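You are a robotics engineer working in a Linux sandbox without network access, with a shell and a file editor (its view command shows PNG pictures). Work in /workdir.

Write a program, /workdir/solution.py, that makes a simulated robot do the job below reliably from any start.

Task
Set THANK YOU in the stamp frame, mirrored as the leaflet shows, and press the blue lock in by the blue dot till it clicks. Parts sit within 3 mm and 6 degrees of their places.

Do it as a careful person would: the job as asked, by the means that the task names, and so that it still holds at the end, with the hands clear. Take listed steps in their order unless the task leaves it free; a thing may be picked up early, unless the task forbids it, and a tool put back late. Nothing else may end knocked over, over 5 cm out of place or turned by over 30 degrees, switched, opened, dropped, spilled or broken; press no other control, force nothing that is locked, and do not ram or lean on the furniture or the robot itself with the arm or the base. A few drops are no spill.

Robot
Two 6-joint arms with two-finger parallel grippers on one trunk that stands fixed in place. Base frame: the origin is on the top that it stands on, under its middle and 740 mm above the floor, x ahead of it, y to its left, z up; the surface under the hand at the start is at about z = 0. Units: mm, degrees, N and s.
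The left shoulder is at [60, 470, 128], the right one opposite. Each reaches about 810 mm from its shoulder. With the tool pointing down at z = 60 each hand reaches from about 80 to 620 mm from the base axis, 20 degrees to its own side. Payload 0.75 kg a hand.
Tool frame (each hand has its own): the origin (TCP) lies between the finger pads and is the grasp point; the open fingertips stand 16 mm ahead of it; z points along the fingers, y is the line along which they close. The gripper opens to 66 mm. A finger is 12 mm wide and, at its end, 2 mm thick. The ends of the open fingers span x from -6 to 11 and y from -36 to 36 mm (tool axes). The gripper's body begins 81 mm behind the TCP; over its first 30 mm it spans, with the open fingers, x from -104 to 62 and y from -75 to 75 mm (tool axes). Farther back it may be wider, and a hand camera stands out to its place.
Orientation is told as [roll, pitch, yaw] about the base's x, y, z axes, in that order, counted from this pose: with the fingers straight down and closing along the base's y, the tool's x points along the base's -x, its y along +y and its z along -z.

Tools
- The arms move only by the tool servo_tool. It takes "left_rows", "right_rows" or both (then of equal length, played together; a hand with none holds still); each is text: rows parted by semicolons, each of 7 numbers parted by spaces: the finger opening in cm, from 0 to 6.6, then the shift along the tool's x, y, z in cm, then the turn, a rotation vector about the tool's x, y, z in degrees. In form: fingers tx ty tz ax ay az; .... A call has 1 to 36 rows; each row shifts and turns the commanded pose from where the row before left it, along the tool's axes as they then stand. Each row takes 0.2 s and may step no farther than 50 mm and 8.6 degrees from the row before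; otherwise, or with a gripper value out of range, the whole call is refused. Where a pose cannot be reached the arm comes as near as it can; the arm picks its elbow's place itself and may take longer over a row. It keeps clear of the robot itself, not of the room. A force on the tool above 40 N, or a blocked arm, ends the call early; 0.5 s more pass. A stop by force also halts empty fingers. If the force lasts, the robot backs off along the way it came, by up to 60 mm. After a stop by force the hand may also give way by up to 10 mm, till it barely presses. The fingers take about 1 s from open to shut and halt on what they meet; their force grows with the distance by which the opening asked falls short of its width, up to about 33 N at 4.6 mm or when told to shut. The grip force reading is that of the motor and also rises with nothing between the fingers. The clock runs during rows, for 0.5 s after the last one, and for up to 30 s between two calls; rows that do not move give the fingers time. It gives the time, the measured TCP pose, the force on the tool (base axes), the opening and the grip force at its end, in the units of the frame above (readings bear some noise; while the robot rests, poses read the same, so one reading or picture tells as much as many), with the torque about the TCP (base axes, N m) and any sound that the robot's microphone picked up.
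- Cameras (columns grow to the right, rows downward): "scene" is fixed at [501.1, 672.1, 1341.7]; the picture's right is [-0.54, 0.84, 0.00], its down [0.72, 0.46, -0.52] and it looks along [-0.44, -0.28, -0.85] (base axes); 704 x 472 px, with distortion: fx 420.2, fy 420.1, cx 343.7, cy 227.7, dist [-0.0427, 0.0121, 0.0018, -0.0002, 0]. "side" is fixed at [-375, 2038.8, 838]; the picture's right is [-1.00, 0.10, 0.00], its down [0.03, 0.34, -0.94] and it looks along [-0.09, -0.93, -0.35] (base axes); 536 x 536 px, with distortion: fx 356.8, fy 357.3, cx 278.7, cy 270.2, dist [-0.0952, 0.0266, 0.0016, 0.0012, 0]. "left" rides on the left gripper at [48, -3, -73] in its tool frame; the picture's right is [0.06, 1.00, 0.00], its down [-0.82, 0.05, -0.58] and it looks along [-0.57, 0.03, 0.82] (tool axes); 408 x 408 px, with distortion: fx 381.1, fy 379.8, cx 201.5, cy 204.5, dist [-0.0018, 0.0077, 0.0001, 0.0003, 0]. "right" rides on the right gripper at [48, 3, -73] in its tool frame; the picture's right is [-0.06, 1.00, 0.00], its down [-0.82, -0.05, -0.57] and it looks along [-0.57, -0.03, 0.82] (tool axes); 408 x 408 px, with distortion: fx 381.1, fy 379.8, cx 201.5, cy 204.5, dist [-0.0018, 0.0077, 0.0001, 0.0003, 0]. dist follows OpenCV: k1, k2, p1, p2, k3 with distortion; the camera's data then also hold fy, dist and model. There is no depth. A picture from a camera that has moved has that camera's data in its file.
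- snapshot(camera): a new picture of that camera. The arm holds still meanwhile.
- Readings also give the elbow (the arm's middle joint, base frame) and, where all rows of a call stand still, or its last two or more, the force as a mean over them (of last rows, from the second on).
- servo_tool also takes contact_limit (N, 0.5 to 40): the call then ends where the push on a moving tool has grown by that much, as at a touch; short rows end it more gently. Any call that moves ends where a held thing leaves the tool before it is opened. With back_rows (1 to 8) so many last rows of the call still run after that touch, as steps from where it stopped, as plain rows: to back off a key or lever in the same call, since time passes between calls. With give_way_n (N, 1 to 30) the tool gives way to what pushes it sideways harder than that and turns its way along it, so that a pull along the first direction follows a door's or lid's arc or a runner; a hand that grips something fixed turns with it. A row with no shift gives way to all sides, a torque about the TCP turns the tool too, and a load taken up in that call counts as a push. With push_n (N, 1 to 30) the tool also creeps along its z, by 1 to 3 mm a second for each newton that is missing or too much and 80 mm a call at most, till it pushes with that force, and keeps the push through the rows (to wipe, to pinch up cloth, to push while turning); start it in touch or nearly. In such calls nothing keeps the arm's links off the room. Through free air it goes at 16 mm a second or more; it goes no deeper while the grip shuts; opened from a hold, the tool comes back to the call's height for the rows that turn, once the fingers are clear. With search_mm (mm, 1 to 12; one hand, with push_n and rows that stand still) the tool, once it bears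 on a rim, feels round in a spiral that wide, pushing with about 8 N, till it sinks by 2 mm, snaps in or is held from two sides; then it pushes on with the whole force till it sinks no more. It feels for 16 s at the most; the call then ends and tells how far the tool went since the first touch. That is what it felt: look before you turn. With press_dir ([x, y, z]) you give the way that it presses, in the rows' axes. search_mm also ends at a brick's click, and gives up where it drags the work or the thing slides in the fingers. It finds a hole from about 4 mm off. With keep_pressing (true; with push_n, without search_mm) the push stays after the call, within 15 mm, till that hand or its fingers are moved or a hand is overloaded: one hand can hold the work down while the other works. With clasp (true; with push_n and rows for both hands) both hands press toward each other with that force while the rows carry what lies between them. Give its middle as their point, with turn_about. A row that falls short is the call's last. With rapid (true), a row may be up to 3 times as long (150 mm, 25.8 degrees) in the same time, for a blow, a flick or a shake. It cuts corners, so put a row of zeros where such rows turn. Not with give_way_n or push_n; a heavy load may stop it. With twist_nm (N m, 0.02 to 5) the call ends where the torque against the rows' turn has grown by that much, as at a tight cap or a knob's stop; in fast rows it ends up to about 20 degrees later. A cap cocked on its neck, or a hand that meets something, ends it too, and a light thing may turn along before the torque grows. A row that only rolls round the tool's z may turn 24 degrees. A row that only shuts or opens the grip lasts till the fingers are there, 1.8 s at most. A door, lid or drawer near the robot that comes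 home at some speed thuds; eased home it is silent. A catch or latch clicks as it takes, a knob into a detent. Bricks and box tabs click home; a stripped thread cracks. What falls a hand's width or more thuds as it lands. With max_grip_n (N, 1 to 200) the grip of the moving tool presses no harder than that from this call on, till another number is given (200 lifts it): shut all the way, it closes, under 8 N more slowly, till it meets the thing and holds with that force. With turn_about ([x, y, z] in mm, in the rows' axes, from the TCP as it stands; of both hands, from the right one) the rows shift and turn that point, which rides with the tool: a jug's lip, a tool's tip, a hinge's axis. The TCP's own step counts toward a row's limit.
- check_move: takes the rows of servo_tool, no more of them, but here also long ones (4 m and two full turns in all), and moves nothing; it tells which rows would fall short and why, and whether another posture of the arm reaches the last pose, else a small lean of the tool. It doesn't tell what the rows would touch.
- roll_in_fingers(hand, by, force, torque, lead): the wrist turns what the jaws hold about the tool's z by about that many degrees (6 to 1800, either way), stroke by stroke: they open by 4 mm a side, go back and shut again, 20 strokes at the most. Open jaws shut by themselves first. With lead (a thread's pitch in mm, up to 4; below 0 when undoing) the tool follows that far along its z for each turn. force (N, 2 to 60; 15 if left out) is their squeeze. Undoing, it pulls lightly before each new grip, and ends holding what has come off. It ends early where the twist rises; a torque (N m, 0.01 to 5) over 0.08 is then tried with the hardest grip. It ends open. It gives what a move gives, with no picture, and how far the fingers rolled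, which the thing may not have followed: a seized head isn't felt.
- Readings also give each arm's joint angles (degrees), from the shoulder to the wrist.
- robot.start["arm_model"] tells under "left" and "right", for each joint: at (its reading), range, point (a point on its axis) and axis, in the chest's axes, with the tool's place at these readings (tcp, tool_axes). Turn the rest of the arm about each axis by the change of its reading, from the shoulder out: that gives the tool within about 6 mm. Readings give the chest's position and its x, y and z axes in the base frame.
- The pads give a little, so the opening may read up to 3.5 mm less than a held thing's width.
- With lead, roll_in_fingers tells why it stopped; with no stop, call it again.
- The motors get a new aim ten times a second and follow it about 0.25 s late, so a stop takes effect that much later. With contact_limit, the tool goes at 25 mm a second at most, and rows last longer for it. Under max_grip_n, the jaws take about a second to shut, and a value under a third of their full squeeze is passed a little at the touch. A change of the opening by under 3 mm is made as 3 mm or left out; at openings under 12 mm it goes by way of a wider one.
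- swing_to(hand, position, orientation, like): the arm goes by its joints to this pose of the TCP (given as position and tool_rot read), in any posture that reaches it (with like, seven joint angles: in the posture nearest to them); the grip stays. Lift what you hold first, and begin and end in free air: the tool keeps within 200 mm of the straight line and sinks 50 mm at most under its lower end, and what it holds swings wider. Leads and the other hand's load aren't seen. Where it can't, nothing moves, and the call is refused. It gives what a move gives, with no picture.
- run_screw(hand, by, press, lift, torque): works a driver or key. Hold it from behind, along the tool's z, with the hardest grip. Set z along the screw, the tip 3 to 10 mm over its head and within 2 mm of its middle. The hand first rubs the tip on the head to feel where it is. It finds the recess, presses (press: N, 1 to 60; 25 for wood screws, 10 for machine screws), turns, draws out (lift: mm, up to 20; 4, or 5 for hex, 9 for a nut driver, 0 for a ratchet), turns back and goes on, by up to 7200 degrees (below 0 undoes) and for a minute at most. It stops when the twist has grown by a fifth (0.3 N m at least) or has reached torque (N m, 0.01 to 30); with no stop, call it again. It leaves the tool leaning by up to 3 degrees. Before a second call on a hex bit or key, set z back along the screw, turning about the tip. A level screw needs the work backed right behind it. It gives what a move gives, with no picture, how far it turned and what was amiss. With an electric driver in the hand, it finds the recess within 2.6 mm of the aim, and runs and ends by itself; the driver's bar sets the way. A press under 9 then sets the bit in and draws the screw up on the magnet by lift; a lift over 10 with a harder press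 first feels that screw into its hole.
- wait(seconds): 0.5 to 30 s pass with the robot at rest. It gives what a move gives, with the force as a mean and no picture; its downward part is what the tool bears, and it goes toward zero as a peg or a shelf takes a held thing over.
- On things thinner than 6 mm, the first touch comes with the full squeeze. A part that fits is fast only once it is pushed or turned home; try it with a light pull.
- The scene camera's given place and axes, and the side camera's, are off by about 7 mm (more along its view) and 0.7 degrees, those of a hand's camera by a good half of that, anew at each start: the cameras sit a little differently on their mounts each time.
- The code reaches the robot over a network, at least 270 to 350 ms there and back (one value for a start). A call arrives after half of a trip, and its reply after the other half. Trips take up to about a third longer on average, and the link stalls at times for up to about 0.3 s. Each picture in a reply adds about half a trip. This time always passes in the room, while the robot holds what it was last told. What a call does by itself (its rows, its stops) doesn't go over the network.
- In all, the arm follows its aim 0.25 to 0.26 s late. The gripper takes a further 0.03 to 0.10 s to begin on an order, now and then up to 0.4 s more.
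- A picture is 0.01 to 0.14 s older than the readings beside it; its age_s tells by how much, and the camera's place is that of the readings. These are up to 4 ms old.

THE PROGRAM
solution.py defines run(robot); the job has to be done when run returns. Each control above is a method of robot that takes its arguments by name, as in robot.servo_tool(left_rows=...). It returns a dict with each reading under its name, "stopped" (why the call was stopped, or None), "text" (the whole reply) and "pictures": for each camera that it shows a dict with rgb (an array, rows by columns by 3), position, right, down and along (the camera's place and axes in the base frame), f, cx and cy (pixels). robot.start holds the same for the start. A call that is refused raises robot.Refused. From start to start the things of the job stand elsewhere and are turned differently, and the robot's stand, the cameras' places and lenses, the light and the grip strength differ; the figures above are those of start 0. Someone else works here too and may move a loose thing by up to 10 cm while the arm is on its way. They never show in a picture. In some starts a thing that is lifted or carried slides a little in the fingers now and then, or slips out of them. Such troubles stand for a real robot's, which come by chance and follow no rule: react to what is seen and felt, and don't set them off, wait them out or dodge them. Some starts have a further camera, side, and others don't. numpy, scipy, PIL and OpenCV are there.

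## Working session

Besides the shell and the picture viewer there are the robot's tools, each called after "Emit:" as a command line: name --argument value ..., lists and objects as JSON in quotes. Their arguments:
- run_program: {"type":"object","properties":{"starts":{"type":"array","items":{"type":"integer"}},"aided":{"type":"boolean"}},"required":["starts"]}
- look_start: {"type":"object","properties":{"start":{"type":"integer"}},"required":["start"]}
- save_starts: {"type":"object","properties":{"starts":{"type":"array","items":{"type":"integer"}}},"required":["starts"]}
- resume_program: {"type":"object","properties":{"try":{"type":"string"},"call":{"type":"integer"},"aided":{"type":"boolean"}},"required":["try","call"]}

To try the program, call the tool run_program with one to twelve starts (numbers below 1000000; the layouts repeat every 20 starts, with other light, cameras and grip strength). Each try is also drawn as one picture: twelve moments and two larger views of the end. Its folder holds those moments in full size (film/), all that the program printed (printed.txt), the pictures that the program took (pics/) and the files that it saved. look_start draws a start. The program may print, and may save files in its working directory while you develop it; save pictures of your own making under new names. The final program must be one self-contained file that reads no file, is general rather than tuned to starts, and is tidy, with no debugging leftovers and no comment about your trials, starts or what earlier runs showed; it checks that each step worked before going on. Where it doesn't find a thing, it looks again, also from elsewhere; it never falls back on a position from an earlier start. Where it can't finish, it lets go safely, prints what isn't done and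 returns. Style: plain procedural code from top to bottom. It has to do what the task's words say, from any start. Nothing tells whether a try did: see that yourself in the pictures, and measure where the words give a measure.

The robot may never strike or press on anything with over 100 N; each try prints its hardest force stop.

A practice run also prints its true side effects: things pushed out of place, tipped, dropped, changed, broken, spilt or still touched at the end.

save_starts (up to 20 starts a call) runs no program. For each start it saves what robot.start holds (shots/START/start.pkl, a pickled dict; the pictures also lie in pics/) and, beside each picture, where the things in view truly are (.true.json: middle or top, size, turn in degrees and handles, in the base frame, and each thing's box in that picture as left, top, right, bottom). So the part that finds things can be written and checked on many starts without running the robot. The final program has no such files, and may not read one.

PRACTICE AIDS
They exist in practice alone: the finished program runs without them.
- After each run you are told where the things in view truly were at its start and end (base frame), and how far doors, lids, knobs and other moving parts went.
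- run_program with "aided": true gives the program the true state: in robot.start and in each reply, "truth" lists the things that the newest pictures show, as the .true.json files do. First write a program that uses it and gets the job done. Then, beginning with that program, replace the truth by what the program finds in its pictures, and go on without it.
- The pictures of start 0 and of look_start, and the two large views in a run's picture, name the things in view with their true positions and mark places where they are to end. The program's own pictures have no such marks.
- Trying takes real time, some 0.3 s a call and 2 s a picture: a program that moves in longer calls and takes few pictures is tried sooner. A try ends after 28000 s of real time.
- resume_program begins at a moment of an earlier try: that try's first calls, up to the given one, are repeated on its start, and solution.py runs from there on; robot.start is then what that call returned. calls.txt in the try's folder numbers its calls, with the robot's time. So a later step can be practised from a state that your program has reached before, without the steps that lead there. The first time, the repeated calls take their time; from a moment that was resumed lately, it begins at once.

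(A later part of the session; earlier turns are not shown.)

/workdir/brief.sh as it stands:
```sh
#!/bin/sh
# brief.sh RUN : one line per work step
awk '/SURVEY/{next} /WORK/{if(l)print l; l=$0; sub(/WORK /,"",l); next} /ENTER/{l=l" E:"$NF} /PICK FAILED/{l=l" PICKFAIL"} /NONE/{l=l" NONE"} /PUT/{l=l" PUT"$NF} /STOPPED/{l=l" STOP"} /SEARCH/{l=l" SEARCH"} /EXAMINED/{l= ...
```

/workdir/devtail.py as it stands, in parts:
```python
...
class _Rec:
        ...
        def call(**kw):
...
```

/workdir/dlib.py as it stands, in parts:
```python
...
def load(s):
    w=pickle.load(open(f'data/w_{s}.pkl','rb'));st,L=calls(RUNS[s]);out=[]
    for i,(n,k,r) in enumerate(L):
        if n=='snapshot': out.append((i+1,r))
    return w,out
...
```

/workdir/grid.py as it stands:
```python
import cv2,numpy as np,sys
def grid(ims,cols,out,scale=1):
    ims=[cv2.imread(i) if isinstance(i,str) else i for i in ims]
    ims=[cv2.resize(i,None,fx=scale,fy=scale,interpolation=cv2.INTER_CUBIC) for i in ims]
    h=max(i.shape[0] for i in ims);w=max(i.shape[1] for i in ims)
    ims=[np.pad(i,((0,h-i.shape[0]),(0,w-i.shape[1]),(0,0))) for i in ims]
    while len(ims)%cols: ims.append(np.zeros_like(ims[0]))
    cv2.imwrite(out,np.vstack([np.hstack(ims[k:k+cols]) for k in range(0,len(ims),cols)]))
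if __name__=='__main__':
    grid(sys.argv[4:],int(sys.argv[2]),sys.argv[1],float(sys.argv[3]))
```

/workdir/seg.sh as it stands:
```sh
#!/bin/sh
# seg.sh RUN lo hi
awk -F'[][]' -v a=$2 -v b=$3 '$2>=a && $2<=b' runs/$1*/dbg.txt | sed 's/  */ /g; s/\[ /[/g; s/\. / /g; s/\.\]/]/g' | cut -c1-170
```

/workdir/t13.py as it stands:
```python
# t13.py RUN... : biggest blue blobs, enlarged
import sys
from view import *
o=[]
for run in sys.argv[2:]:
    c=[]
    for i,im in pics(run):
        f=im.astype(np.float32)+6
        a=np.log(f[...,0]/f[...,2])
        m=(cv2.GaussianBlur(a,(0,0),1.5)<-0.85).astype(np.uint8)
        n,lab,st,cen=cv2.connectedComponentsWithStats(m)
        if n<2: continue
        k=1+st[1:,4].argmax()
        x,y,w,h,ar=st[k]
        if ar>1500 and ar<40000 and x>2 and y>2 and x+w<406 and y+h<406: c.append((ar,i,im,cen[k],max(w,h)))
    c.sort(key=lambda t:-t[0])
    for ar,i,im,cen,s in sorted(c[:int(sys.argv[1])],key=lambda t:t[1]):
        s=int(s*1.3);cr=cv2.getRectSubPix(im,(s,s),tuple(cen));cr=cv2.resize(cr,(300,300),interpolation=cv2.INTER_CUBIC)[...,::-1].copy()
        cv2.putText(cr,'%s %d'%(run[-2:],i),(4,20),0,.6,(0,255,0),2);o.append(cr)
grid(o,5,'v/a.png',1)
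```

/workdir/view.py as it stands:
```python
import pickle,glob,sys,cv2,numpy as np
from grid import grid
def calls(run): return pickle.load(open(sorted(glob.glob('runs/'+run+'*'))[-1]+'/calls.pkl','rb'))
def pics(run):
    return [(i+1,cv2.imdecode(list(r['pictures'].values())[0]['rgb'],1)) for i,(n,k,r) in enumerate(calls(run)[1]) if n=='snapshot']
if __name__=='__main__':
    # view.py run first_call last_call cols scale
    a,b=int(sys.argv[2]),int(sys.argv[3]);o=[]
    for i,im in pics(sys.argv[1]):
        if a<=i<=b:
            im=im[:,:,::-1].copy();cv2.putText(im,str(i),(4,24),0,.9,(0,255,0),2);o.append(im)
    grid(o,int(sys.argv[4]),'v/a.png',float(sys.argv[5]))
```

View /workdir/v/a.png

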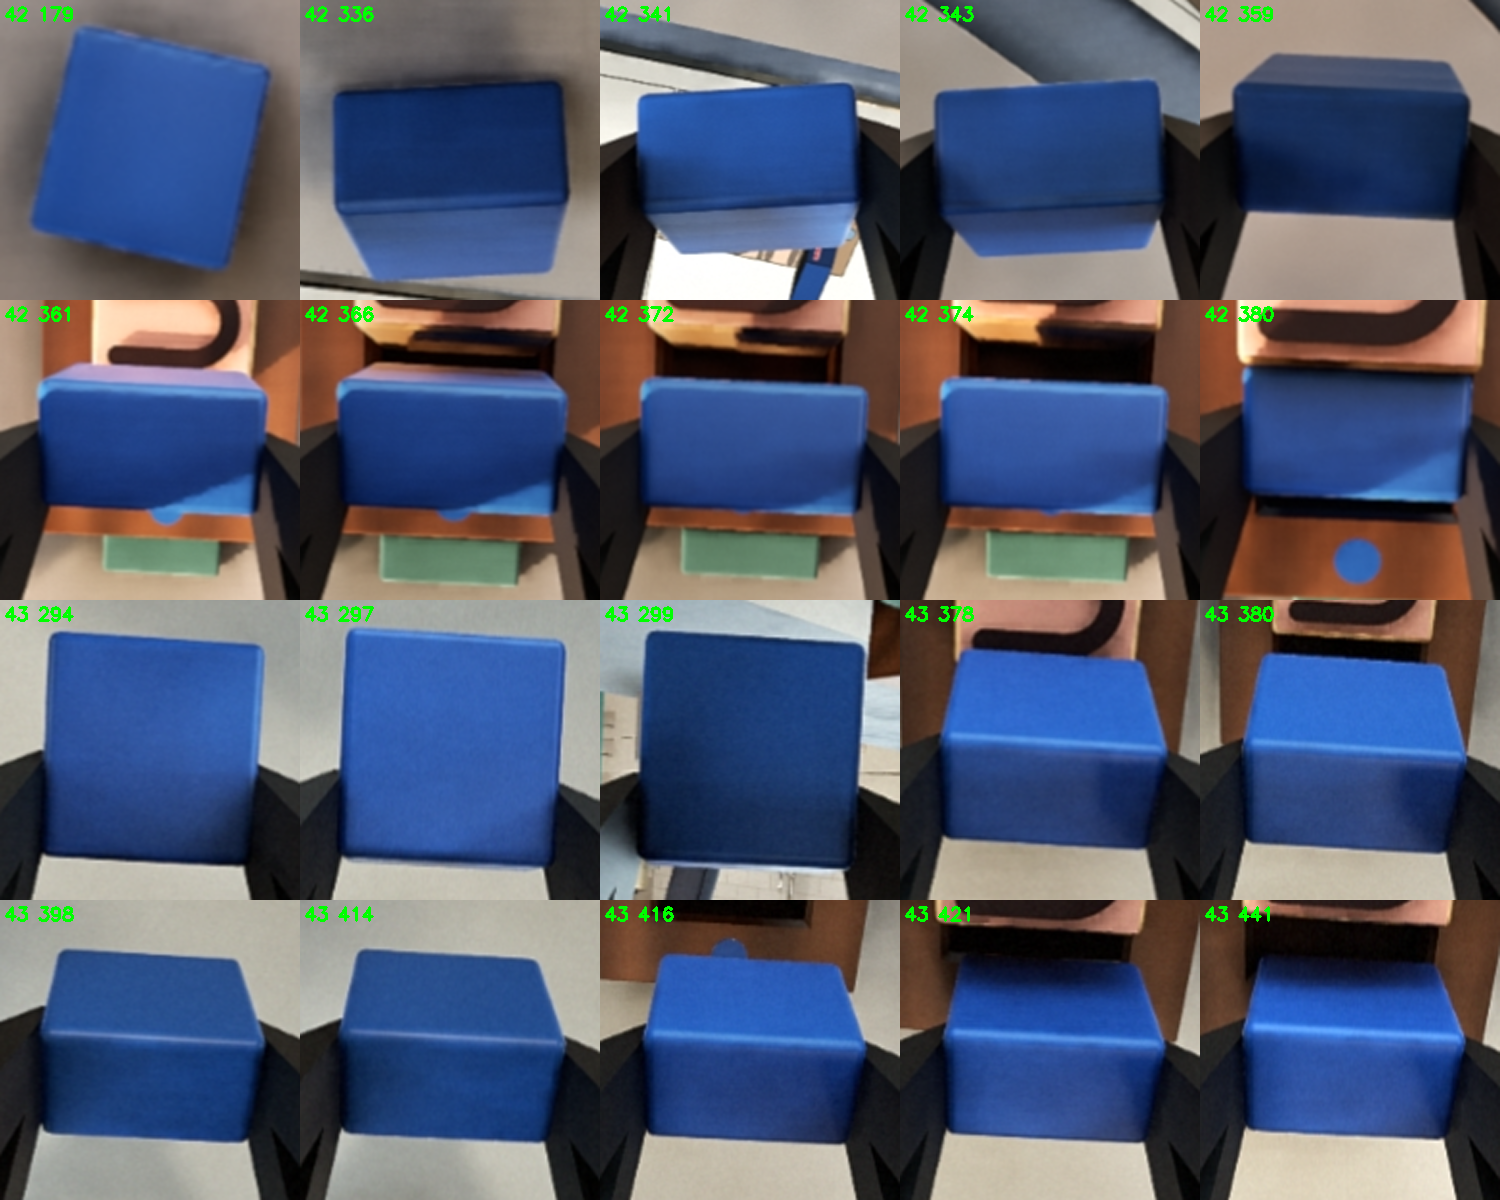

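```bash
cd /workdir; ./brief.sh 015_start43 | tail -32; python - <<'E'
from view import calls
L=calls('015_start43')[1]
for i in range(440,520):
    if L[i-1][0]=='snapshot':
        t=L[i-1][2]['truth'];t=t['things'] if isinstance(t,dict) else t
        print(i,[(x['name'][:8],x['centre'],x['yaw'],x['tilt']) for x in t if x['name'] in('type lock','letter u block','letter o block','stamp frame')])
print(L[458][2]['truth'] if L[458][0]=='snapshot' else '')
E
```

```text
[729] U 8 None t=1468 SEARCH
[731] U 9 U[303.3 271.2 29.1] ln0 s0.81 t=1470 E:True c9
[749] lock 19 lock[442.4 273.3 28.2] ln1 s0.82 t=1502 PUT1.0 c9
[772] lock 20 lock[472. 79.9 28.1] ln0 s0.62 t=1550 PUT0.0 c9
[789] lock 21 lock[454.2 61.3 28.2] ln0 s0.79 t=1586 PUT0.0 c9
[814] lock 22 lock[310. 258.6 28.5] ln0 s0.53 t=1647 E:False PUT0.0 c9
[862] lock 23 lock[454.6 80.5 28.1] ln0 s0.87 t=1732 E:False PUT0.0 c8
[890] U 10 U[286.6 91.2 41.5] ln0 s0.50 t=1784
[892] U 11 None t=1788 EXAM PUT1.0 c7
[915] O 1 O[284.9 59. 39.5] ln0 s0.50 t=1850
[917] O 2 O[284.9 59. 39.5] ln0 s0.50 t=1854 PICKFAIL
[920] O 3 None t=1864 PICKFAIL
[922] O 4 None t=1868 PICKFAIL
[924] O 5 None t=1872 EXAM PICKFAIL
[937] O 6 None t=1911 PICKFAIL
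[940] O 7 O[284.7 68.3 45. ] ln38 s0.56 t=1921 NONE PICKFAIL
[940] O 8 O[284.7 68.3 45. ] ln38 s0.56 t=1921 NONE PICKFAIL
[940] O 9 O[284.7 68.3 45. ] ln38 s0.56 t=1921 NONE PICKFAIL
[940] O 10 O[284.7 68.3 45. ] ln38 s0.56 t=1921 NONE PICKFAIL
[940] O 11 O[284.7 68.3 45. ] ln38 s0.56 t=1921 NONE PICKFAIL
[940] O 12 O[284.7 68.3 45. ] ln38 s0.56 t=1921 NONE PICKFAIL
[940] O 13 O[284.7 68.3 45. ] ln38 s0.56 t=1921 NONE PICKFAIL
[940] O 14 O[284.7 68.3 45. ] ln38 s0.56 t=1921 NONE PICKFAIL
[940] O 15 O[284.7 68.3 45. ] ln38 s0.56 t=1921 NONE PICKFAIL
[940] O 16 O[284.7 68.3 45. ] ln38 s0.56 t=1921 NONE PICKFAIL
[940] O 17 O[284.7 68.3 45. ] ln38 s0.56 t=1921 NONE PICKFAIL
[940] O 18 O[284.7 68.3 45. ] ln38 s0.56 t=1921 NONE PICKFAIL
[940] O 19 O[284.7 68.3 45. ] ln38 s0.56 t=1921 NONE PICKFAIL
[940] O 20 O[284.7 68.3 45. ] ln38 s0.56 t=1921 NONE PICKFAIL
[940] O 21 O[284.7 68.3 45. ] ln38 s0.56 t=1921 NONE PICKFAIL
[940] O 22 O[284.7 68.3 45. ] ln38 s0.56 t=1921 NONE PICKFAIL
[940] O 23 O[284.7 68.3 45. ] ln38 s0.56 t=1921 NONE PICKFAIL
441 [('letter u', [279.0, 104.0, 41.0], -91.0, 0), ('letter o', [279.0, 78.0, 41.0], 90.0, 0), ('type loc', [278.0, 131.0, 57.0], 90.0, 180), ('stamp fr', [279.0, 28.0, 25.0], -90.0, 0)]
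443 [('letter u', [279.0, 104.0, 41.0], -91.0, 0), ('letter o', [279.0, 78.0, 41.0], 90.0, 0), ('type loc', [279.0, 128.0, 57.0], 90.0, 179), ('stamp fr', [279.0, 28.0, 25.0], -90.0, 0)]
446 [('letter u', [278.0, 103.0, 41.0], -90.0, 0), ('letter o', [278.0, 79.0, 41.0], 91.0, 0), ('type loc', [278.0, 122.0, 42.0], 90.0, 179), ('stamp fr', [279.0, 29.0, 25.0], -89.0, 0)]
449 [('letter u', [278.0, 104.0, 41.0], -89.0, 0), ('letter o', [278.0, 80.0, 41.0], 91.0, 0), ('type loc', [277.0, 123.0, 39.0], 91.0, 179), ('stamp fr', [279.0, 30.0, 25.0], -89.0, 0)]
452 [('letter u', [278.0, 104.0, 41.0], -89.0, 0), ('letter o', [278.0, 80.0, 41.0], 91.0, 0), ('type loc', [277.0, 123.0, 39.0], 91.0, 179), ('stamp fr', [279.0, 30.0, 25.0], -89.0, 0)]
457 [('letter u', [278.0, 102.0, 41.0], -89.0, 0), ('letter o', [278.0, 79.0, 41.0], 91.0, 0), ('type loc', [278.0, 121.0, 39.0], 91.0, 180), ('stamp fr', [279.0, 29.0, 25.0], -89.0, 0)]
459 [('letter u', [278.0, 102.0, 41.0], -89.0, 0), ('letter o', [278.0, 79.0, 41.0], 91.0, 0), ('type loc', [278.0, 121.0, 39.0], 91.0, 180), ('stamp fr', [279.0, 29.0, 25.0], -89.0, 0)]
472 [('letter u', [279.0, 101.0, 41.0], -89.0, 0), ('letter o', [279.0, 78.0, 41.0], 91.0, 0), ('type loc', [279.0, 120.0, 39.0], 91.0, 180), ('stamp fr', [280.0, 28.0, 25.0], -89.0, 0)]
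475 [('letter u', [279.0, 101.0, 41.0], -89.0, 0), ('letter o', [279.0, 78.0, 41.0], 91.0, 0), ('type loc', [279.0, 120.0, 39.0], 91.0, 180), ('stamp fr', [280.0, 28.0, 25.0], -89.0, 0)]
487 [('letter u', [278.0, 100.0, 41.0], -89.0, 0), ('letter o', [279.0, 77.0, 41.0], 91.0, 0), ('type loc', [278.0, 119.0, 39.0], 91.0, 180), ('stamp fr', [280.0, 28.0, 25.0], -89.0, 0)]
490 [('letter u', [278.0, 100.0, 41.0], -89.0, 0), ('letter o', [279.0, 77.0, 41.0], 91.0, 0), ('type loc', [278.0, 119.0, 39.0], 91.0, 180), ('stamp fr', [280.0, 28.0, 25.0], -89.0, 0)]
502 [('letter u', [279.0, 100.0, 41.0], -89.0, 0), ('letter o', [279.0, 77.0, 41.0], 91.0, 0), ('type loc', [279.0, 119.0, 39.0], 91.0, 180), ('stamp fr', [280.0, 27.0, 25.0], -89.0, 0)]
505 [('letter u', [279.0, 100.0, 41.0], -89.0, 0), ('letter o', [279.0, 77.0, 41.0], 91.0, 0), ('type loc', [279.0, 119.0, 39.0], 91.0, 180), ('stamp fr', [280.0, 27.0, 25.0], -89.0, 0)]
516 [('letter u', [279.0, 100.0, 41.0], -89.0, 0), ('letter o', [279.0, 77.0, 41.0], 91.0, 0), ('type loc', [278.0, 119.0, 39.0], 91.0, 180), ('stamp fr', [280.0, 27.0, 25.0], -89.0, 0)]
519 [('letter u', [279.0, 100.0, 41.0], -89.0, 0), ('letter o', [279.0, 77.0, 41.0], 91.0, 0), ('type loc', [278.0, 119.0, 39.0], 91.0, 180), ('stamp fr', [280.0, 27.0, 25.0], -89.0, 0)]
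[{'name': 'letter u block', 'centre': [278.0, 102.0, 41.0], 'size': [21.0, 28.0, 35.0], 'yaw': -89.0, 'tilt': 0, 'foot_top_z': [24.0, 59.0]}, {'name': 'letter o block', 'centre': [278.0, 79.0, 41.0], 'size': [25.0, 28.0, 35.0], 'yaw': 91.0, 'tilt': 0, 'foot_top_z': [24.0, 59.0]}, {'name': 'letter y block', 'centre': [279.0, 55.0, 41.0], 'size': [23.0, 28.0, 35.0], 'yaw': -89.0, 'tilt': 0, 'foot_top_z': [24.0, 59.0]}, {'name': 'spacer block', 'centre': [279.0, 38.0, 38.0], 'size': [12.0, 28.0, 28.0], 'yaw': 91.0, 'tilt': 0, 'foot_top_z': [24.0, 52.0]}, {'name': 'letter k block', 'centre': [279.0, 22.0, 41.0], 'size': [19.0, 28.0, 35.0], 'yaw': -89.0, 'tilt': 0, 'foot_top_z': [24.0, 59.0]}, {'name': 'letter n block', 'centre': [280.0, 2.0, 41.0], 'size': [22.0, 28.0, 35.0], 'yaw': 91.0, 'tilt': 0, 'foot_top_z': [24.0, 59.0]}, {'name': 'letter a block', 'centre': [280.0, -21.0, 41.0], 'size': [24.0, 28.0, 35.0], 'yaw': -89.0, 'tilt': 0, 'foot_top_z': [24.0, 59.0]}, {'name': 'letter h block', 'centre': [281.0, -43.0, 41.0], 'size': [20.0, 28.0, 35.0], 'yaw': -89.0, 'tilt': 0, 'foot_top_z': [24.0, 59.0]}, {'name': 'letter t block', 'centre': [281.0, -62.0, 41.0], 'size': [18.0, 28.0, 35.0], 'yaw': -89.0, 'tilt': 0, 'foot_top_z': [24.0, 59.0]}, {'name': 'type lock', 'centre': [278.0, 121.0, 39.0], 'size': [16.0, 28.0, 29.0], 'yaw': 91.0, 'tilt': 180, 'foot_top_z': [24.0, 53.0]}, {'name': 'letter e block', 'centre': [360.0, 179.0, 29.0], 'size': [17.0, 28.0, 35.0], 'yaw': -82.0, 'tilt': 0, 'foot_top_z': [12.0, 47.0]}, {'name': 'stamp frame', 'centre': [279.0, 29.0, 25.0], 'size': [230.0, 52.0, 26.0], 'yaw': -89.0, 'tilt': 0, 'foot_top_z': [12.0, 38.0]}, {'name': 'type board', 'centre': [355.0, 29.0, 10.0], 'size': [540.0, 280.0, 19.0], 'yaw': -90.0, 'tilt': 0, 'foot_top_z': [0.0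, 19.0]}, {'name': 'yellow tea towel', 'centre': [363.0, -392.0, 8.0], 'corners': [[426.0, -476.0, 5.0], [499.0, -327.0, 22.0], [216.0, -310.0, 14.0], [213.0, -478.0, 1.0]], 'top_z': 43.0, 'own_corners': [[211.0, -347.0, 1.0], [213.0, -478.0, 1.0], [258.0, -437.0, 6.0], [424.0, -284.0, 1.0]], 'lies_open': 0.35}, {'name': 'letter l block', 'centre': [360.0, -121.0, 29.0], 'size': [16.0, 28.0, 35.0], 'yaw': -82.0, 'tilt': 0, 'foot_top_z': [12.0, 47.0]}, {'name': 'letter w block', 'centre': [435.0, -86.0, 29.0], 'size': [30.0, 28.0, 35.0], 'yaw': -86.0, 'tilt': 0, 'foot_top_z': [12.0, 47.0]}]
```

```bash
cd /workdir; ./seg.sh 015_start43 446 492; echo ------; ./seg.sh 015_start42 374 402; echo -----; grep -n -B14 -A3 snap runs/014_start45/dbg.txt | cut -c1-170
```

```text
[446] grip 0.83 change [-0.1 0 -0.4 -0 -1.2 0 ] at [1.5 0 1.8] w 26.9
[446] line_up [0.1 -0.2 3.9 -0 1.4 -0.3]
[447] glide [279 123 37] miss [-1.1 1.2 4.9 -0.3 0.2 0.2] F [4 -8 20]
[448] glide [277 124 42] miss [0 -0.1 0 -0.1 -0 0 ] F [3 -5 11]
[449] grip 0.85 change [-0 -0 0.1 0 0.8 -0 ] at [1.5 0 1.9] w 26.9
[449] line_up [-0.2 0 0.8 -0.1 -1.2 -0.3]
[450] glide [278 124 29] miss [0 0.1 12.6 -1.4 -0.4 -0.1] F [-4 10 20]
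[451] glide [278 124 42] miss [0 -0.1 0.1 0 0 0.1] F [2 -0 8]
[452] grip 0.85 change [0 -0 0.2 -0 0.9 0 ] at [1.5 0 2.1] w 26.9
[452] line_up [0 -0 0.5 0.3 -2.3 -0.2]
[453] glide [278 123 21] miss [1 -2 20 -2 -1.3 -0.1] F [-9 19 25]
[454] glide [279 121 41] miss [0.1 -0.3 0.1 0 -0.1 0 ] F [-2 5 3]
[455] fingers 41 -> 40.9
[456] glide [278 123 71] miss [-1.4 2.3 2.6 -0.3 0 -0 ] F [0 -1 -10]
[457] frame True [0.4 -1.8 0 -0 ]
[457] RELEASED count 9 
[457] WORK lock 5 lock[278.4 119.6 40.8] ln0 s0.68 t=944
[457] PRESS
[458] travel left [-59 13 98 3 68 -149] err [0.2 -0.7 0.6 0 -0 0.3] tcp [279 125 102]
[460] fingers 0 -> 0.0
[461] glide [278 122 61] miss [-4 2.1 1.3 0.3 0.6 0.1] F [2 -2 7]
[462] glide [278 122 61] miss [-0.3 0.4 -0.9 0 0.2 -0 ] F [-7 8 2]
[463] glide [278 122 42] miss [-1.5 3.1 12.8 -0.6 -0.1 0.1] F [0 -1 27]
[464] glide [278 122 61] miss [-1.9 3.3 -0.2 0.6 0.2 -0.1] F [-8 14 -2]
[465] glide [278 122 61] miss [-1 0.8 0.6 0 0.6 0.4] F [-8 12 0]
[466] glide [278 122 34] miss [-1 1.3 20.6 -1.2 -0.2 0.2] F [-1 1 41]
[467] glide [278 122 61] miss [-2.1 2.3 -1.3 0.4 0.2 -0.3] F [-6 12 -2]
[468] glide [278 122 61] miss [-0.3 -0.3 1 -0.1 0.5 0.4] F [-5 8 1]
[469] servo_tool STOPPED stopped in row 13 (left hand): the force on the tool passed its limit at 45 N (the readings are from after the stop); the commanded pose is now t
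[469] glide [278 122 26] miss [-1.6 0.5 29.3 -1.3 -0.2 0.6] F [-2 4 -1]
[470] servo_tool ['stops so far: 1, the hardest at 45 N']
[470] glide [278 122 86] miss [1.4 -2.7 7.2 -1.1 -0.5 -0.2] F [1 0 -9]
[471] servo_tool ['stops so far: 1, the hardest at 45 N']
[471] fingers 66 -> 65.8
[472] WORK lock 6 lock[278.4 119.6 40.8] ln0 s0.68 t=973
[472] PRESS
[473] swing_to ['stops so far: 1, the hardest at 45 N']
[473] swing left err [-0 2.1 0 0.1 -0 -0.1]
[474] servo_tool ['stops so far: 1, the hardest at 45 N']
[474] travel left [-59 13 97 3 68 -149] err [0 0.2 -0.1 -0.4 -0.1 0.1] tcp [279 120 98]
[476] servo_tool ['stops so far: 1, the hardest at 45 N']
[476] fingers 0 -> 0.0
[477] servo_tool ['stops so far: 1, the hardest at 45 N']
[477] glide [279 121 61] miss [0.6 0.4 0.3 0.2 -0.1 0.1] F [0 -1 6]
[478] servo_tool ['stops so far: 1, the hardest at 45 N']
[478] glide [279 121 41] miss [0.7 -0.7 12.6 -0.5 -0.3 0.2] F [-1 0 29]
[479] servo_tool ['stops so far: 1, the hardest at 45 N']
[479] glide [279 121 61] miss [0.6 -1 0.1 -0.5 -0.1 -0.2] F [-2 -0 -9]
[480] servo_tool STOPPED stopped in row 12 (left hand): the force on the tool passed its limit at 45 N (the readings are from after the stop); the commanded pose is now t
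[480] glide [279 121 33] miss [2.1 -0.5 21.2 -1.2 -1 -0 ] F [-2 6 -2]
[481] servo_tool ['stops so far: 2, the hardest at 45 N']
[481] glide [279 121 61] miss [0.4 -3.8 3.1 -0.7 -0.4 -0.2] F [-6 11 -4]
[482] servo_tool ['stops so far: 2, the hardest at 45 N']
[482] glide [279 121 61] miss [-0.6 -1.5 2.7 -0.3 0.2 0 ] F [2 -5 3]
[483] servo_tool ['stops so far: 2, the hardest at 45 N']
[483] glide [279 121 61] miss [0.8 -0.1 1.7 -0.2 -0.1 -0.1] F [2 -4 5]
[484] servo_tool STOPPED stopped in row 15 (left hand): the force on the tool passed its limit at 49 N (the readings are from after the stop); the commanded pose is now t
[484] glide [279 121 25] miss [1.4 -1.6 29.1 -1.2 -0.9 0.2] F [-4 7 -3]
[485] servo_tool ['stops so far: 3, the hardest at 49 N']
[485] glide [279 121 85] miss [1.3 -2.8 7.7 -1.1 -0.5 0.1] F [0 -0 -9]
[486] servo_tool ['stops so far: 3, the hardest at 49 N']
[486] fingers 66 -> 66.0
[487] WORK lock 7 lock[278.4 119.6 40.8] ln0 s0.68 t=1001
[487] PRESS
[488] swing_to ['stops so far: 3, the hardest at 49 N']
[488] swing left err [0 2.1 0 -0 0.1 0 ]
[489] servo_tool ['stops so far: 3, the hardest at 49 N']
[489] travel left [-59 14 97 3 68 -149] err [0 -0.1 0.1 -0.1 0.1 0.3] tcp [278 121 99]
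[491] servo_tool ['stops so far: 3, the hardest at 49 N']
[491] fingers 0 -> 0.0
[492] servo_tool ['stops so far: 3, the hardest at 49 N']
[492] glide [279 120 61] miss [-0.4 -0.6 0.4 0 0.2 0.2] F [1 -3 6]
------
[374] grip 0.77 change [0.1 -0.1 -0.4 0 -0.3 -0.1] at [0.3 -0 4.3] w 26.7
[374] line_up [-7.8 -0.8 16.7 -0.4 0.6 0.6]
[375] glide [286 94 61] miss [2.1 0.1 -1 -0.1 0.1 0.4] F [-6 12 2]
[376] glide [286 94 46] miss [1 -0.4 -0.3 0.2 0.1 -0.3] F [2 2 10]
[376] ENTER True
[377] grip 0.46 change [2 -0.2 -1.4 -0.1 5.3 0 ] at [2.3 -0.3 2.9] w 26.7
[377] frame True [0.9 -3.1 0.2 -0 ]
[377] line_up [1.3 0.5 4.9 -0.2 -5.2 -0.3]
[378] glide [287 94 37] miss [0.3 -2.6 9.2 -0.4 -0.3 -0.2] F [-14 22 12]
[379] glide [287 92 46] miss [0.1 -0.2 0 -0 -0 -0.1] F [-5 10 14]
[380] grip 0.46 change [-2 0.2 1.8 0 -2.8 0 ] at [0.3 -0.1 4.7] w 26.7
[380] frame True [-0.2 -2.2 -0.1 -0.1]
[380] line_up [-0.9 0.3 2.7 0.4 2.4 -0.1]
[381] glide [287 91 31] miss [2.9 -3.5 14 -1.1 -0.5 -0.2] F [-0 6 31]
[382] glide [290 87 45] miss [-0 -0.2 0 -0.2 -0.1 0 ] F [-3 7 14]
[383] grip 0.59 change [-0.2 0 -0.1 0 0.2 0 ] at [0.1 -0 4.6] w 26.7
[383] frame True [2.7 -0.7 0.2 0.1]
[383] line_up [3.1 0.3 2.1 0.6 -1.5 -0.3]
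[384] glide [290 90 24] miss [1.5 -5 21.4 -2.2 -1.1 -0.4] F [-11 17 30]
[385] glide [291 85 45] miss [-0.1 -0.1 -0 0 0 -0 ] F [-6 7 13]
[386] fingers 41 -> 40.9
[387] glide [290 97 72] miss [1.5 -0.5 0.8 0.2 0.1 0 ] F [-3 1 -10]
[388] frame True [0.7 -2.1 -0.2 -0.1]
[388] RELEASED count 9 
[388] WORK lock 2 lock[290.3 87.6 41 ] ln0 s0.68 t=831
[388] PRESS
[389] travel left [-60 21 87 2 73 29] err [-0.1 0.4 -0.7 0.4 0.3 -0.4] tcp [290 85 100]
[391] fingers 0 -> 0.0
[392] glide [291 88 61] miss [1.6 -2.2 0.4 0.1 -0.2 0.1] F [1 -5 5]
[393] glide [291 88 61] miss [0.5 -1.3 -0.1 -0.3 0 0.3] F [9 -19 0]
[394] servo_tool ['heard: snap']
[394] glide [291 88 41] miss [1.3 -1.6 13.3 -0.4 -0.4 0 ] F [1 -3 26]
[395] glide [291 88 86] miss [1.1 -2.2 1 -0.3 -0.2 -0.3] F [-1 2 -10]
[396] fingers 66 -> 66.0
[398] travel left [0 -15 105 0 90 0] err [-0.4 0.1 -0.4 -0.1 0.1 -0.3] tcp [342 468 235]
[399] travel right [0 -15 105 0 90 0] err [0.3 0.4 -0.3 0 0.3 0.4] tcp [341 -468 232]
-----
504-[428]   grip 0.92 change [ 0.1  0.  -0.1  0.  -0.   0. ] at [ 0.4 -0.   6. ] w 27.0
505-[428]   line_up [-8.7 -0.3 20.6  0.3 -0.2 -0. ]
506-[429]     glide [272. 105.  61.] miss [-1.7  1.3  0.5 -0.2  0.2  0.5] F [-7. 15. -3.]
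507-[430]     glide [272. 105.  42.] miss [-1.1  2.9  3.   0.1 -0.2 -0.1] F [-0.  2. 10.]
508-[430]   INSERT True
509-[431]   fingers 41 -> 40.7
510-[432]     glide [270. 109.  70.] miss [-1.1  0.9  2.8 -0.1 -0.1  0. ] F [-2.  2. -9.]
511-[433]   LINE T[0.2 0.4 1.3] H[-0.3 -0.1  0.4] A[-1.2 -0.3  2.2] N[-6.2  0.2  1.3] K[-1.5  0.3  1.5] sp[-1.1  0.3  1.8] Y[ 1.1 -0.3  1.3] O[ 0.2 -0.   0.7] U[ 0.1 -0. 
512-[433] PRESS
513-[434]   travel left [ -59.   15.   96.   -4.   67. -151.] err [-0.2 -0.6  0.6  0.2 -0.3 -0.4] tcp [268.  99. 101.]
514-[436]   fingers 0 -> 0.0
515-[437]     glide [271. 108.  59.] miss [-2.2  1.9 -0.7 -0.   0.  -0.1] F [ 1. -3.  7.]
516-[438]     glide [271. 108.  59.] miss [-1.   2.8 -2.1  0.5  0.3 -0. ] F [-9. 14. -2.]
517-[439]     glide [271. 108.  59.] miss [ 0.5  0.3 -0.8  0.2 -0.2 -0.1] F [-5.  9. -2.]
518:[440] servo_tool   ['heard: snap']
519-[440]   PUSH {'push_n': 10} [275.3 101.1  52.7] [0.3, 4.0, 15.4]
520-[441]     glide [275. 101.  78.] miss [-1.4 -2.8 -4.1 -0.1  0.1 -0. ] F [ -0.   2. -10.]
521-[442]   swing left err [-0.2  0.8  0.2  0.1 -0.3 -0.3]
```

```bash
cd /workdir; grep -c heard runs/015_start43/dbg.txt; grep heard runs/015_start4*/dbg.txt runs/014*/dbg.txt| cut -c1-150; python t13.py 2 010_start22 010_start24 010_start26 010_start27 010_start31 010_start34 010_start35 010_start36 010_start37 010_start39 014_start45 014_start49
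```

```text
0
runs/015_start42/dbg.txt:[394] servo_tool   ['heard: snap']
runs/014_start45/dbg.txt:[440] servo_tool   ['heard: snap']
```

View /workdir/v/a.png

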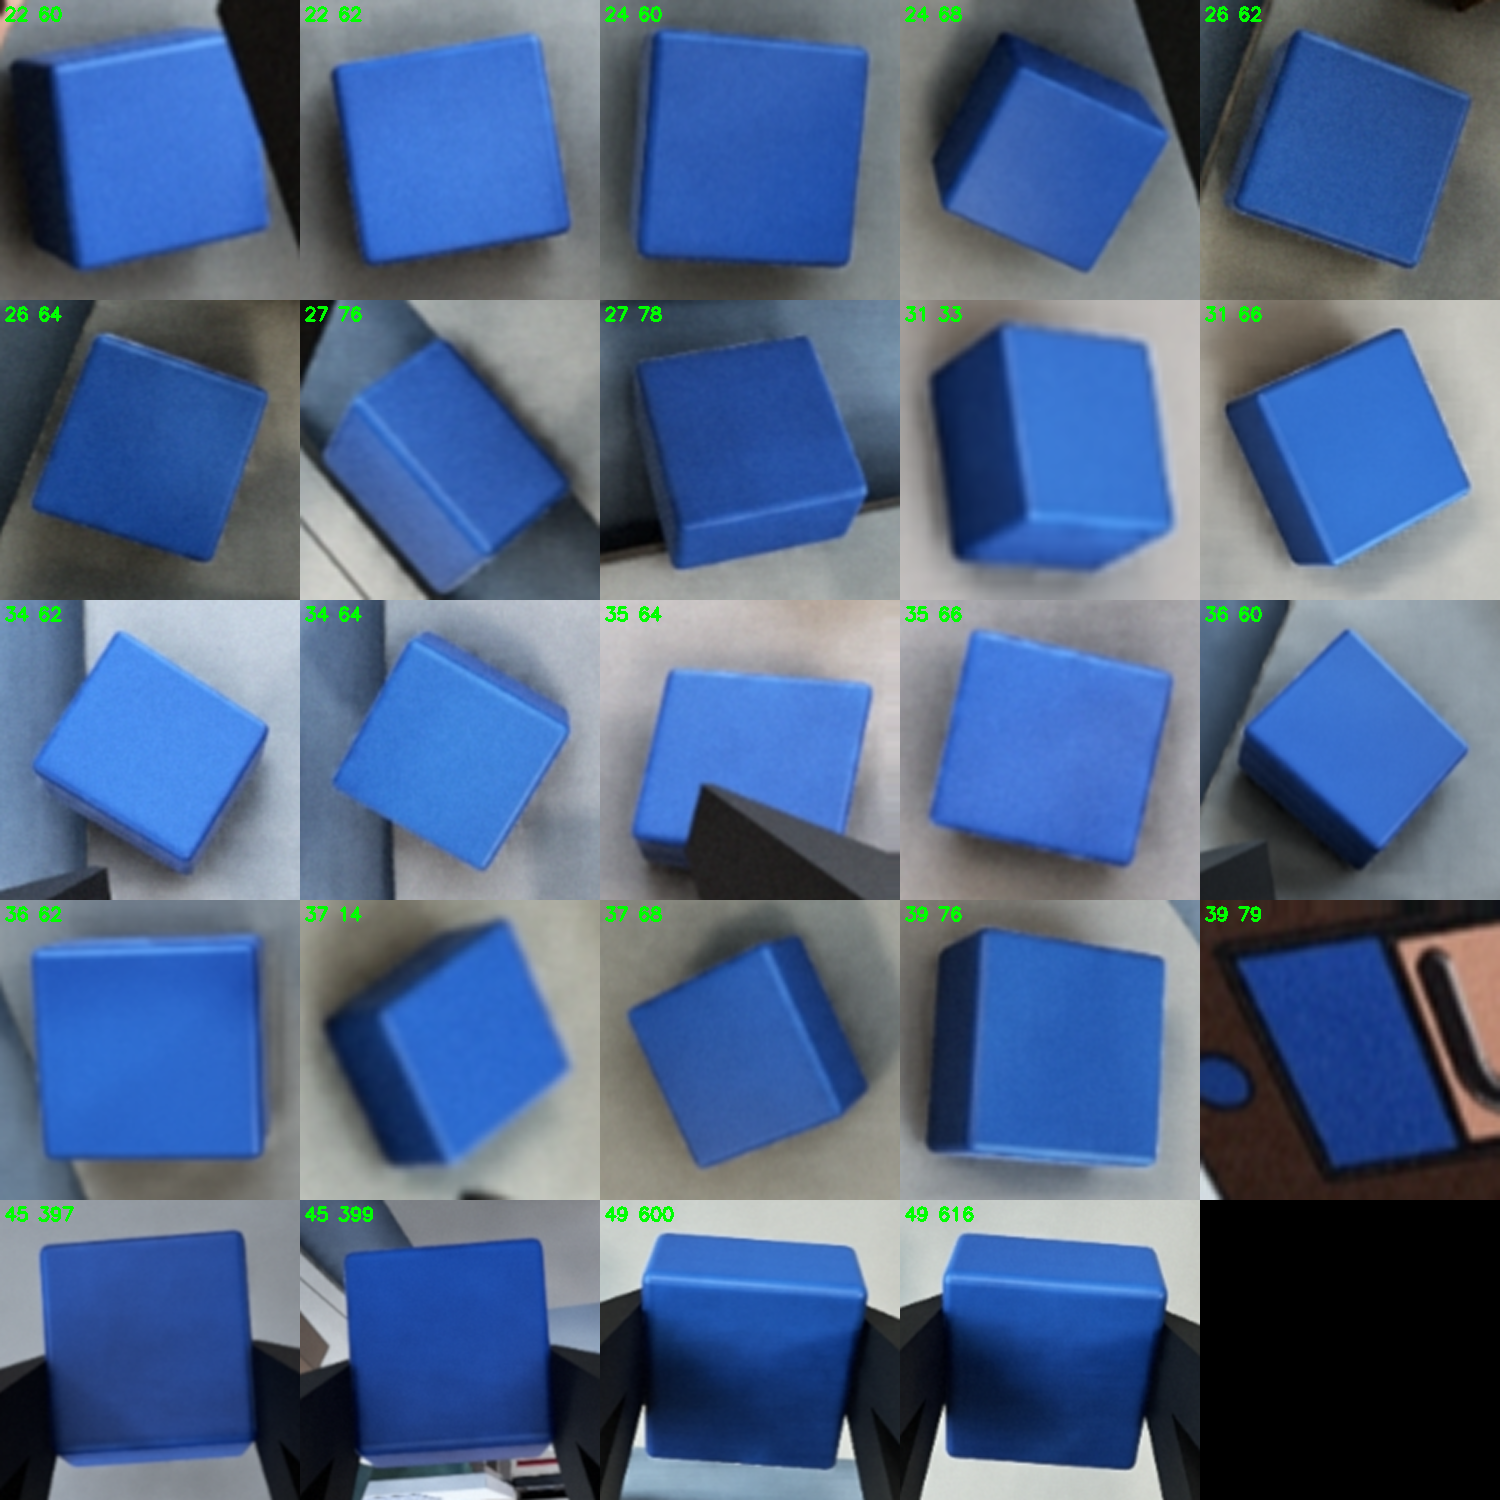

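```bash
cd /workdir; sed -i 's/for k in sys.argv\[2\].split(.,.))/for k in sys.argv[2].split(","))/' tr.py; cat > tr.py <<'E'
# tr.py RUN T,H,spacer,lock,frame,board call... : truth at calls
import sys
from view import calls
L=calls(sys.argv[1])[1]
ids=[]
for a in sys.argv[3:]:
    if '-' in a: lo,hi=map(int,a.split('-'));ids+=[i+1 for i,l in enumerate(L) if l[0]=='snapshot' and lo<=i+1<=hi]
    else: ids.append(int(a))
def short(n):
    w=n.split()
    return w[1].upper() if w[0]=='letter' else w[0] if w[0]=='spacer' else w[-1]
want=sys.argv[2].split(',')
for i in ids:
    t=L[i-1][2].get('truth');t=t['things'] if isinstance(t,dict) else t
    s='; '.join(('%s %s y%s t%s'%(short(x['name']),x['centre'],x.get('yaw'),x.get('tilt'))).replace('.0','').replace(', ',' ') for x in sorted(t or [],key=lambda x:x['name']) if short(x['name']) in want or want==['all'])
    if s: print(i,s)
E
./brief.sh 015_start44 | head -60; python - <<'E'
import json,glob
for s in range(20):
    r={}
    for f in glob.glob(f'shots/{s}/**/*.true.json',recursive=True):
        t=json.load(open(f));t=t['things'] if isinstance(t,dict) else t
        for x in t:
            if x['name'].startswith(('letter','spacer')): r[x['name'].split()[1].upper() if x['name'][0]=='l' else 'sp']=(int(x['yaw']),x['tilt'])
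    print(s,' '.join('%s%s'%(k,r[k][0] if r[k][1]==0 else '(t%d)'%r[k][1]) for k in ['T','H','A','N','K','sp','Y','O','U'] if k in r))
E
```

```text
[65] T 0 T[355.5 -27.8 28.5] ln0 s0.83 t=154 E:True c1
[87] H 0 H[487.4 3.3 27.4] ln0 s0.82 t=197 E:True c1
[106] H 1 None t=233 NONE PICKFAIL
[106] H 2 None t=233 NONE PICKFAIL
[106] H 3 None t=233 NONE PICKFAIL
[106] H 4 None t=233 EXAM
[112] H 5 None t=251 EXAM PUT1.0 c1
[134] H 6 None t=300 EXAM
[136] H 7 None t=309 EXAM
[138] H 8 None t=314 EXAM PUT1.0 c1
[163] H 9 None t=375 EXAM
[169] H 10 None t=393 SEARCH
[173] H 11 H[287.9 -45.7 40. ] ln0 s0.50 t=402
[175] H 12 H[287.9 -45.7 40. ] ln0 s0.50 t=408
[177] A 0 A[411. 145. 28.3] ln0 s0.81 t=413 E:True c3
[198] N 0 N[174. 33.3 14.1] ln0 s0.77 t=453 PICKFAIL
[215] N 1 N[173.8 32.1 14.3] ln0 s0.68 t=491 PICKFAIL
[231] N 2 N[173.7 32.7 15.6] ln0 s0.82 t=522 PICKFAIL
[248] N 3 N[173.6 32.4 14.8] ln0 s0.71 t=561 PICKFAIL
[264] N 4 N[173.4 33.5 15. ] ln0 s0.67 t=612 PICKFAIL
[280] N 5 N[173.1 33.6 15.2] ln1 s0.71 t=659 PUT1.0 c3
[307] N 6 N[349.9 266.3 29.2] ln1 s0.75 t=716 PUT0.0 c3
[322] N 7 N[329.1 266.7 30.7] ln0 s0.60 t=750 E:True c4
[347] K 0 K[200.3 -144.5 17.2] ln0 s0.68 t=794 E:True c5
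[366] spacer 0 spacer[381.4 -239.5 26.1] ln0 s0.63 t=834 E:True c5
[384] spacer 1 spacer[286.9 31.2 39.3] ln10 s0.44 t=865 E:False PUT0.0 c5
[437] spacer 2 spacer[370.1 9.1 27.6] ln0 s0.82 t=950 E:True c5
[461] spacer 3 spacer[286.4 31.4 41.5] ln3 s0.73 t=991
[463] spacer 4 spacer[286.4 31.4 41.5] ln3 s0.73 t=997
[465] spacer 5 spacer[286.4 31.4 41.5] ln3 s0.73 t=1001
[467] spacer 6 None t=1006 SEARCH
[471] spacer 7 spacer[287.1 40.1 37.7] ln0 s0.75 t=1012 E:True c6
[495] Y 0 Y[468.2 -137.9 28.1] ln0 s0.79 t=1055 E:True c7
[516] O 0 None t=1097 EXAM
[518] O 1 None t=1103 EXAM PICKFAIL
[532] O 2 None t=1137 EXAM PUT1.0 c7
[553] O 3 None t=1177 EXAM
[558] O 4 O[471.8 235.2 28.3] ln1 s0.70 t=1192 PUT1.0 c7
[576] O 5 None t=1222 EXAM
[578] O 6 None t=1227 SEARCH
[616] O 7 None t=1309 EXAM
[620] O 8 O[473.5 255.6 28.4] ln1 s0.70 t=1318 PUT1.0 c7
[637] O 9 O[451.3 195.4 29.2] ln0 s0.66 t=1348 PICKFAIL
[639] O 10 None t=1352 EXAM
[641] O 11 None t=1360 EXAM PUT1.0 c7
[664] O 12 None t=1402 EXAM PUT1.0 c7
[686] O 13 None t=1442 EXAM
[690] O 14 O[471.6 235.4 28.3] ln1 s0.70 t=1454 PUT1.0 c7
[705] O 15 O[471.9 215.1 29. ] ln0 s0.62 t=1480 PUT1.0 c7
[720] O 16 O[472.1 194.9 28.1] ln0 s0.57 t=1506 PUT1.0 c7
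[735] O 17 O[472.4 196.1 27.9] ln0 s0.59 t=1532 PUT1.0 c7
[752] O 18 O[472.1 175.1 27.9] ln0 s0.60 t=1562 PUT1.0 c7
[768] O 19 O[471.7 155.3 28.2] ln0 s0.60 t=1590 PUT1.0 c7
[784] O 20 O[472.9 154.8 28.2] ln0 s0.61 t=1617 PICKFAIL
[789] O 21 None t=1627 EXAM PUT1.0 c7
[811] O 22 None t=1667 EXAM
[816] O 23 O[470. 177. 27.9] ln1 s0.72 t=1681 PUT1.0 c7
0 T173 H-82 A-164 N82 K-16 sp57 Y-13 O-119 U-6
1 T12 H-34 A23 N28 K(t58) sp95 Y155 O15 U-175
2 T172 H-170 A-25 N175 K(t90) sp-118 Y-93 O-79 U25
3 T-80 H-120 A(t90) N178 K42 sp16 Y-137 O158 U-86
4 T28 H-39 A140 N(t90) K15 sp-87 Y118 O(t89) U-40
5 T180 H70 A-168 N167 K-164 sp144 Y-5 O38 U93
6 T122 H-46 A78 N30 K103 sp178 Y-100 O(t90) U-74
7 T36 H167 A-144 N(t90) K19 sp-102 Y108 O45 U(t90)
8 T70 H-146 A-30 N-28 K37 sp97 Y-52 O98 U-86
9 T-30 H-80 A27 N108 K-96 sp80 Y-20 O-58 U-83
10 T-180 H-164 A94 N-74 K(t90) sp-32 Y-173 O85 U-86
11 T-170 H(t90) A-29 N-52 K(t90) sp141 Y-78 O109 U65
12 T11 H123 A-20 N-95 K98 sp86 Y(t90) O-150 U29
13 T166 H106 A-5 N-168 K130 sp-166 Y89 O-95 U-86
14 T-31 H2 A-113 N-12 K(t90) Y3 O169 U3
15 T-36 H92 A-80 N-171 K0 sp(t67) Y12 O(t74) U53
16 T2 H161 A125 N-75 K72 sp36 Y(t73) O80 U-10
17 T-169 H136 A-79 N-86 K(t90) sp-111 Y(t90) O-147 U78
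18 T126 H-129 A119 N(t90) K-145 sp-15 Y-101 O78 U2
19 T(t73) H(t58) A-154 N149 K174 sp-144 Y132 O28 U-94
```

```bash
cd /workdir; ./seg.sh 015_start44 95 108; python tr.py 015_start44 H,T,frame 95-108; python rep.py 015_start44 97-106 169-177
```

```text
[95] glide [491 5 92] miss [0.1 -1.5 -2.5 -0.3 0.1 -0.3] F [-0 -0 -8]
[96] grip 0.84 change [0.2 -0 -0.4 -0.1 -0 -0.1] at [6 -0 3] w 26.7
[97] travel left [-65 29 75 -7 57 28] err [-0.1 0.2 -0 0 -0.1 -0 ] tcp [278 -42 97]
[98] grip 0.61 change [0.1 -0.1 0.1 0 0.2 -0 ] at [6.1 -0.1 3 ] w 26.7
[99] glide [287 -43 64] miss [0.7 0.3 -1.6 0.4 -0.1 -0.1] F [1 -3 6]
[100] grip 0.63 change [0 0.1 -0 -0.1 -0 0 ] at [6.1 -0 3 ] w 26.7
[100] line_up [-7.3 0.9 16.8 0.2 0.4 -0 ]
[101] glide [287 -43 48] miss [0.5 1.1 -2.2 0.2 0.4 0.2] F [-1 3 6]
[101] ENTER True
[102] glide [287 -53 44] miss [1.3 2.2 1.7 0.4 0 0 ] F [-10 26 4]
[103] grip 0.63 change [-0.1 0 -0.3 -0 -0.7 0 ] at [6 0 2.7] w 26.7
[103] line_up [0.7 1.5 1.3 0 -0.2 0.1]
[104] fingers 41 -> 40.9
[105] glide [287 -42 72] miss [1.2 -0.4 -1.5 0.1 -0.1 -0 ] F [8 -19 -3]
[106] RELEASED count 1 
[106] WORK H 1 None t=233
[106] grasp unread[285.1 -31.7 39.7] ln0 s0.44 NONE
[106] PICK FAILED
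[106] WORK H 2 None t=233
[106] grasp unread[285.1 -31.7 39.7] ln0 s0.44 NONE
[106] PICK FAILED
[106] WORK H 3 None t=233
[106] grasp unread[285.1 -31.7 39.7] ln0 s0.44 NONE
[106] PICK FAILED
[106] WORK H 4 None t=233
[107] travel left [-69 39 60 -17 110 -39] err [-0.1 -0.2 0.1 -0 -0.3 0.1] tcp [164 41 110]
96 H [483 5 84] y-38 t0; T [281 -63 41] y-90 t0; frame [281 29 25] y-90 t0
98 H [279 -38 83] y-90 t1; T [281 -63 41] y-90 t0; frame [281 29 25] y-90 t0
100 H [282 -38 57] y-90 t0; T [281 -63 41] y-90 t0; frame [281 29 25] y-90 t0
103 H [283 -46 42] y-89 t0; T [282 -64 41] y-90 t0; frame [282 27 25] y-90 t0
106 H [283 -44 41] y-90 t0; T [282 -64 41] y-89 t0; frame [282 27 25] y-90 t0
108 H [283 -44 41] y-90 t0; T [282 -64 41] y-89 t0; frame [282 27 25] y-90 t0
```

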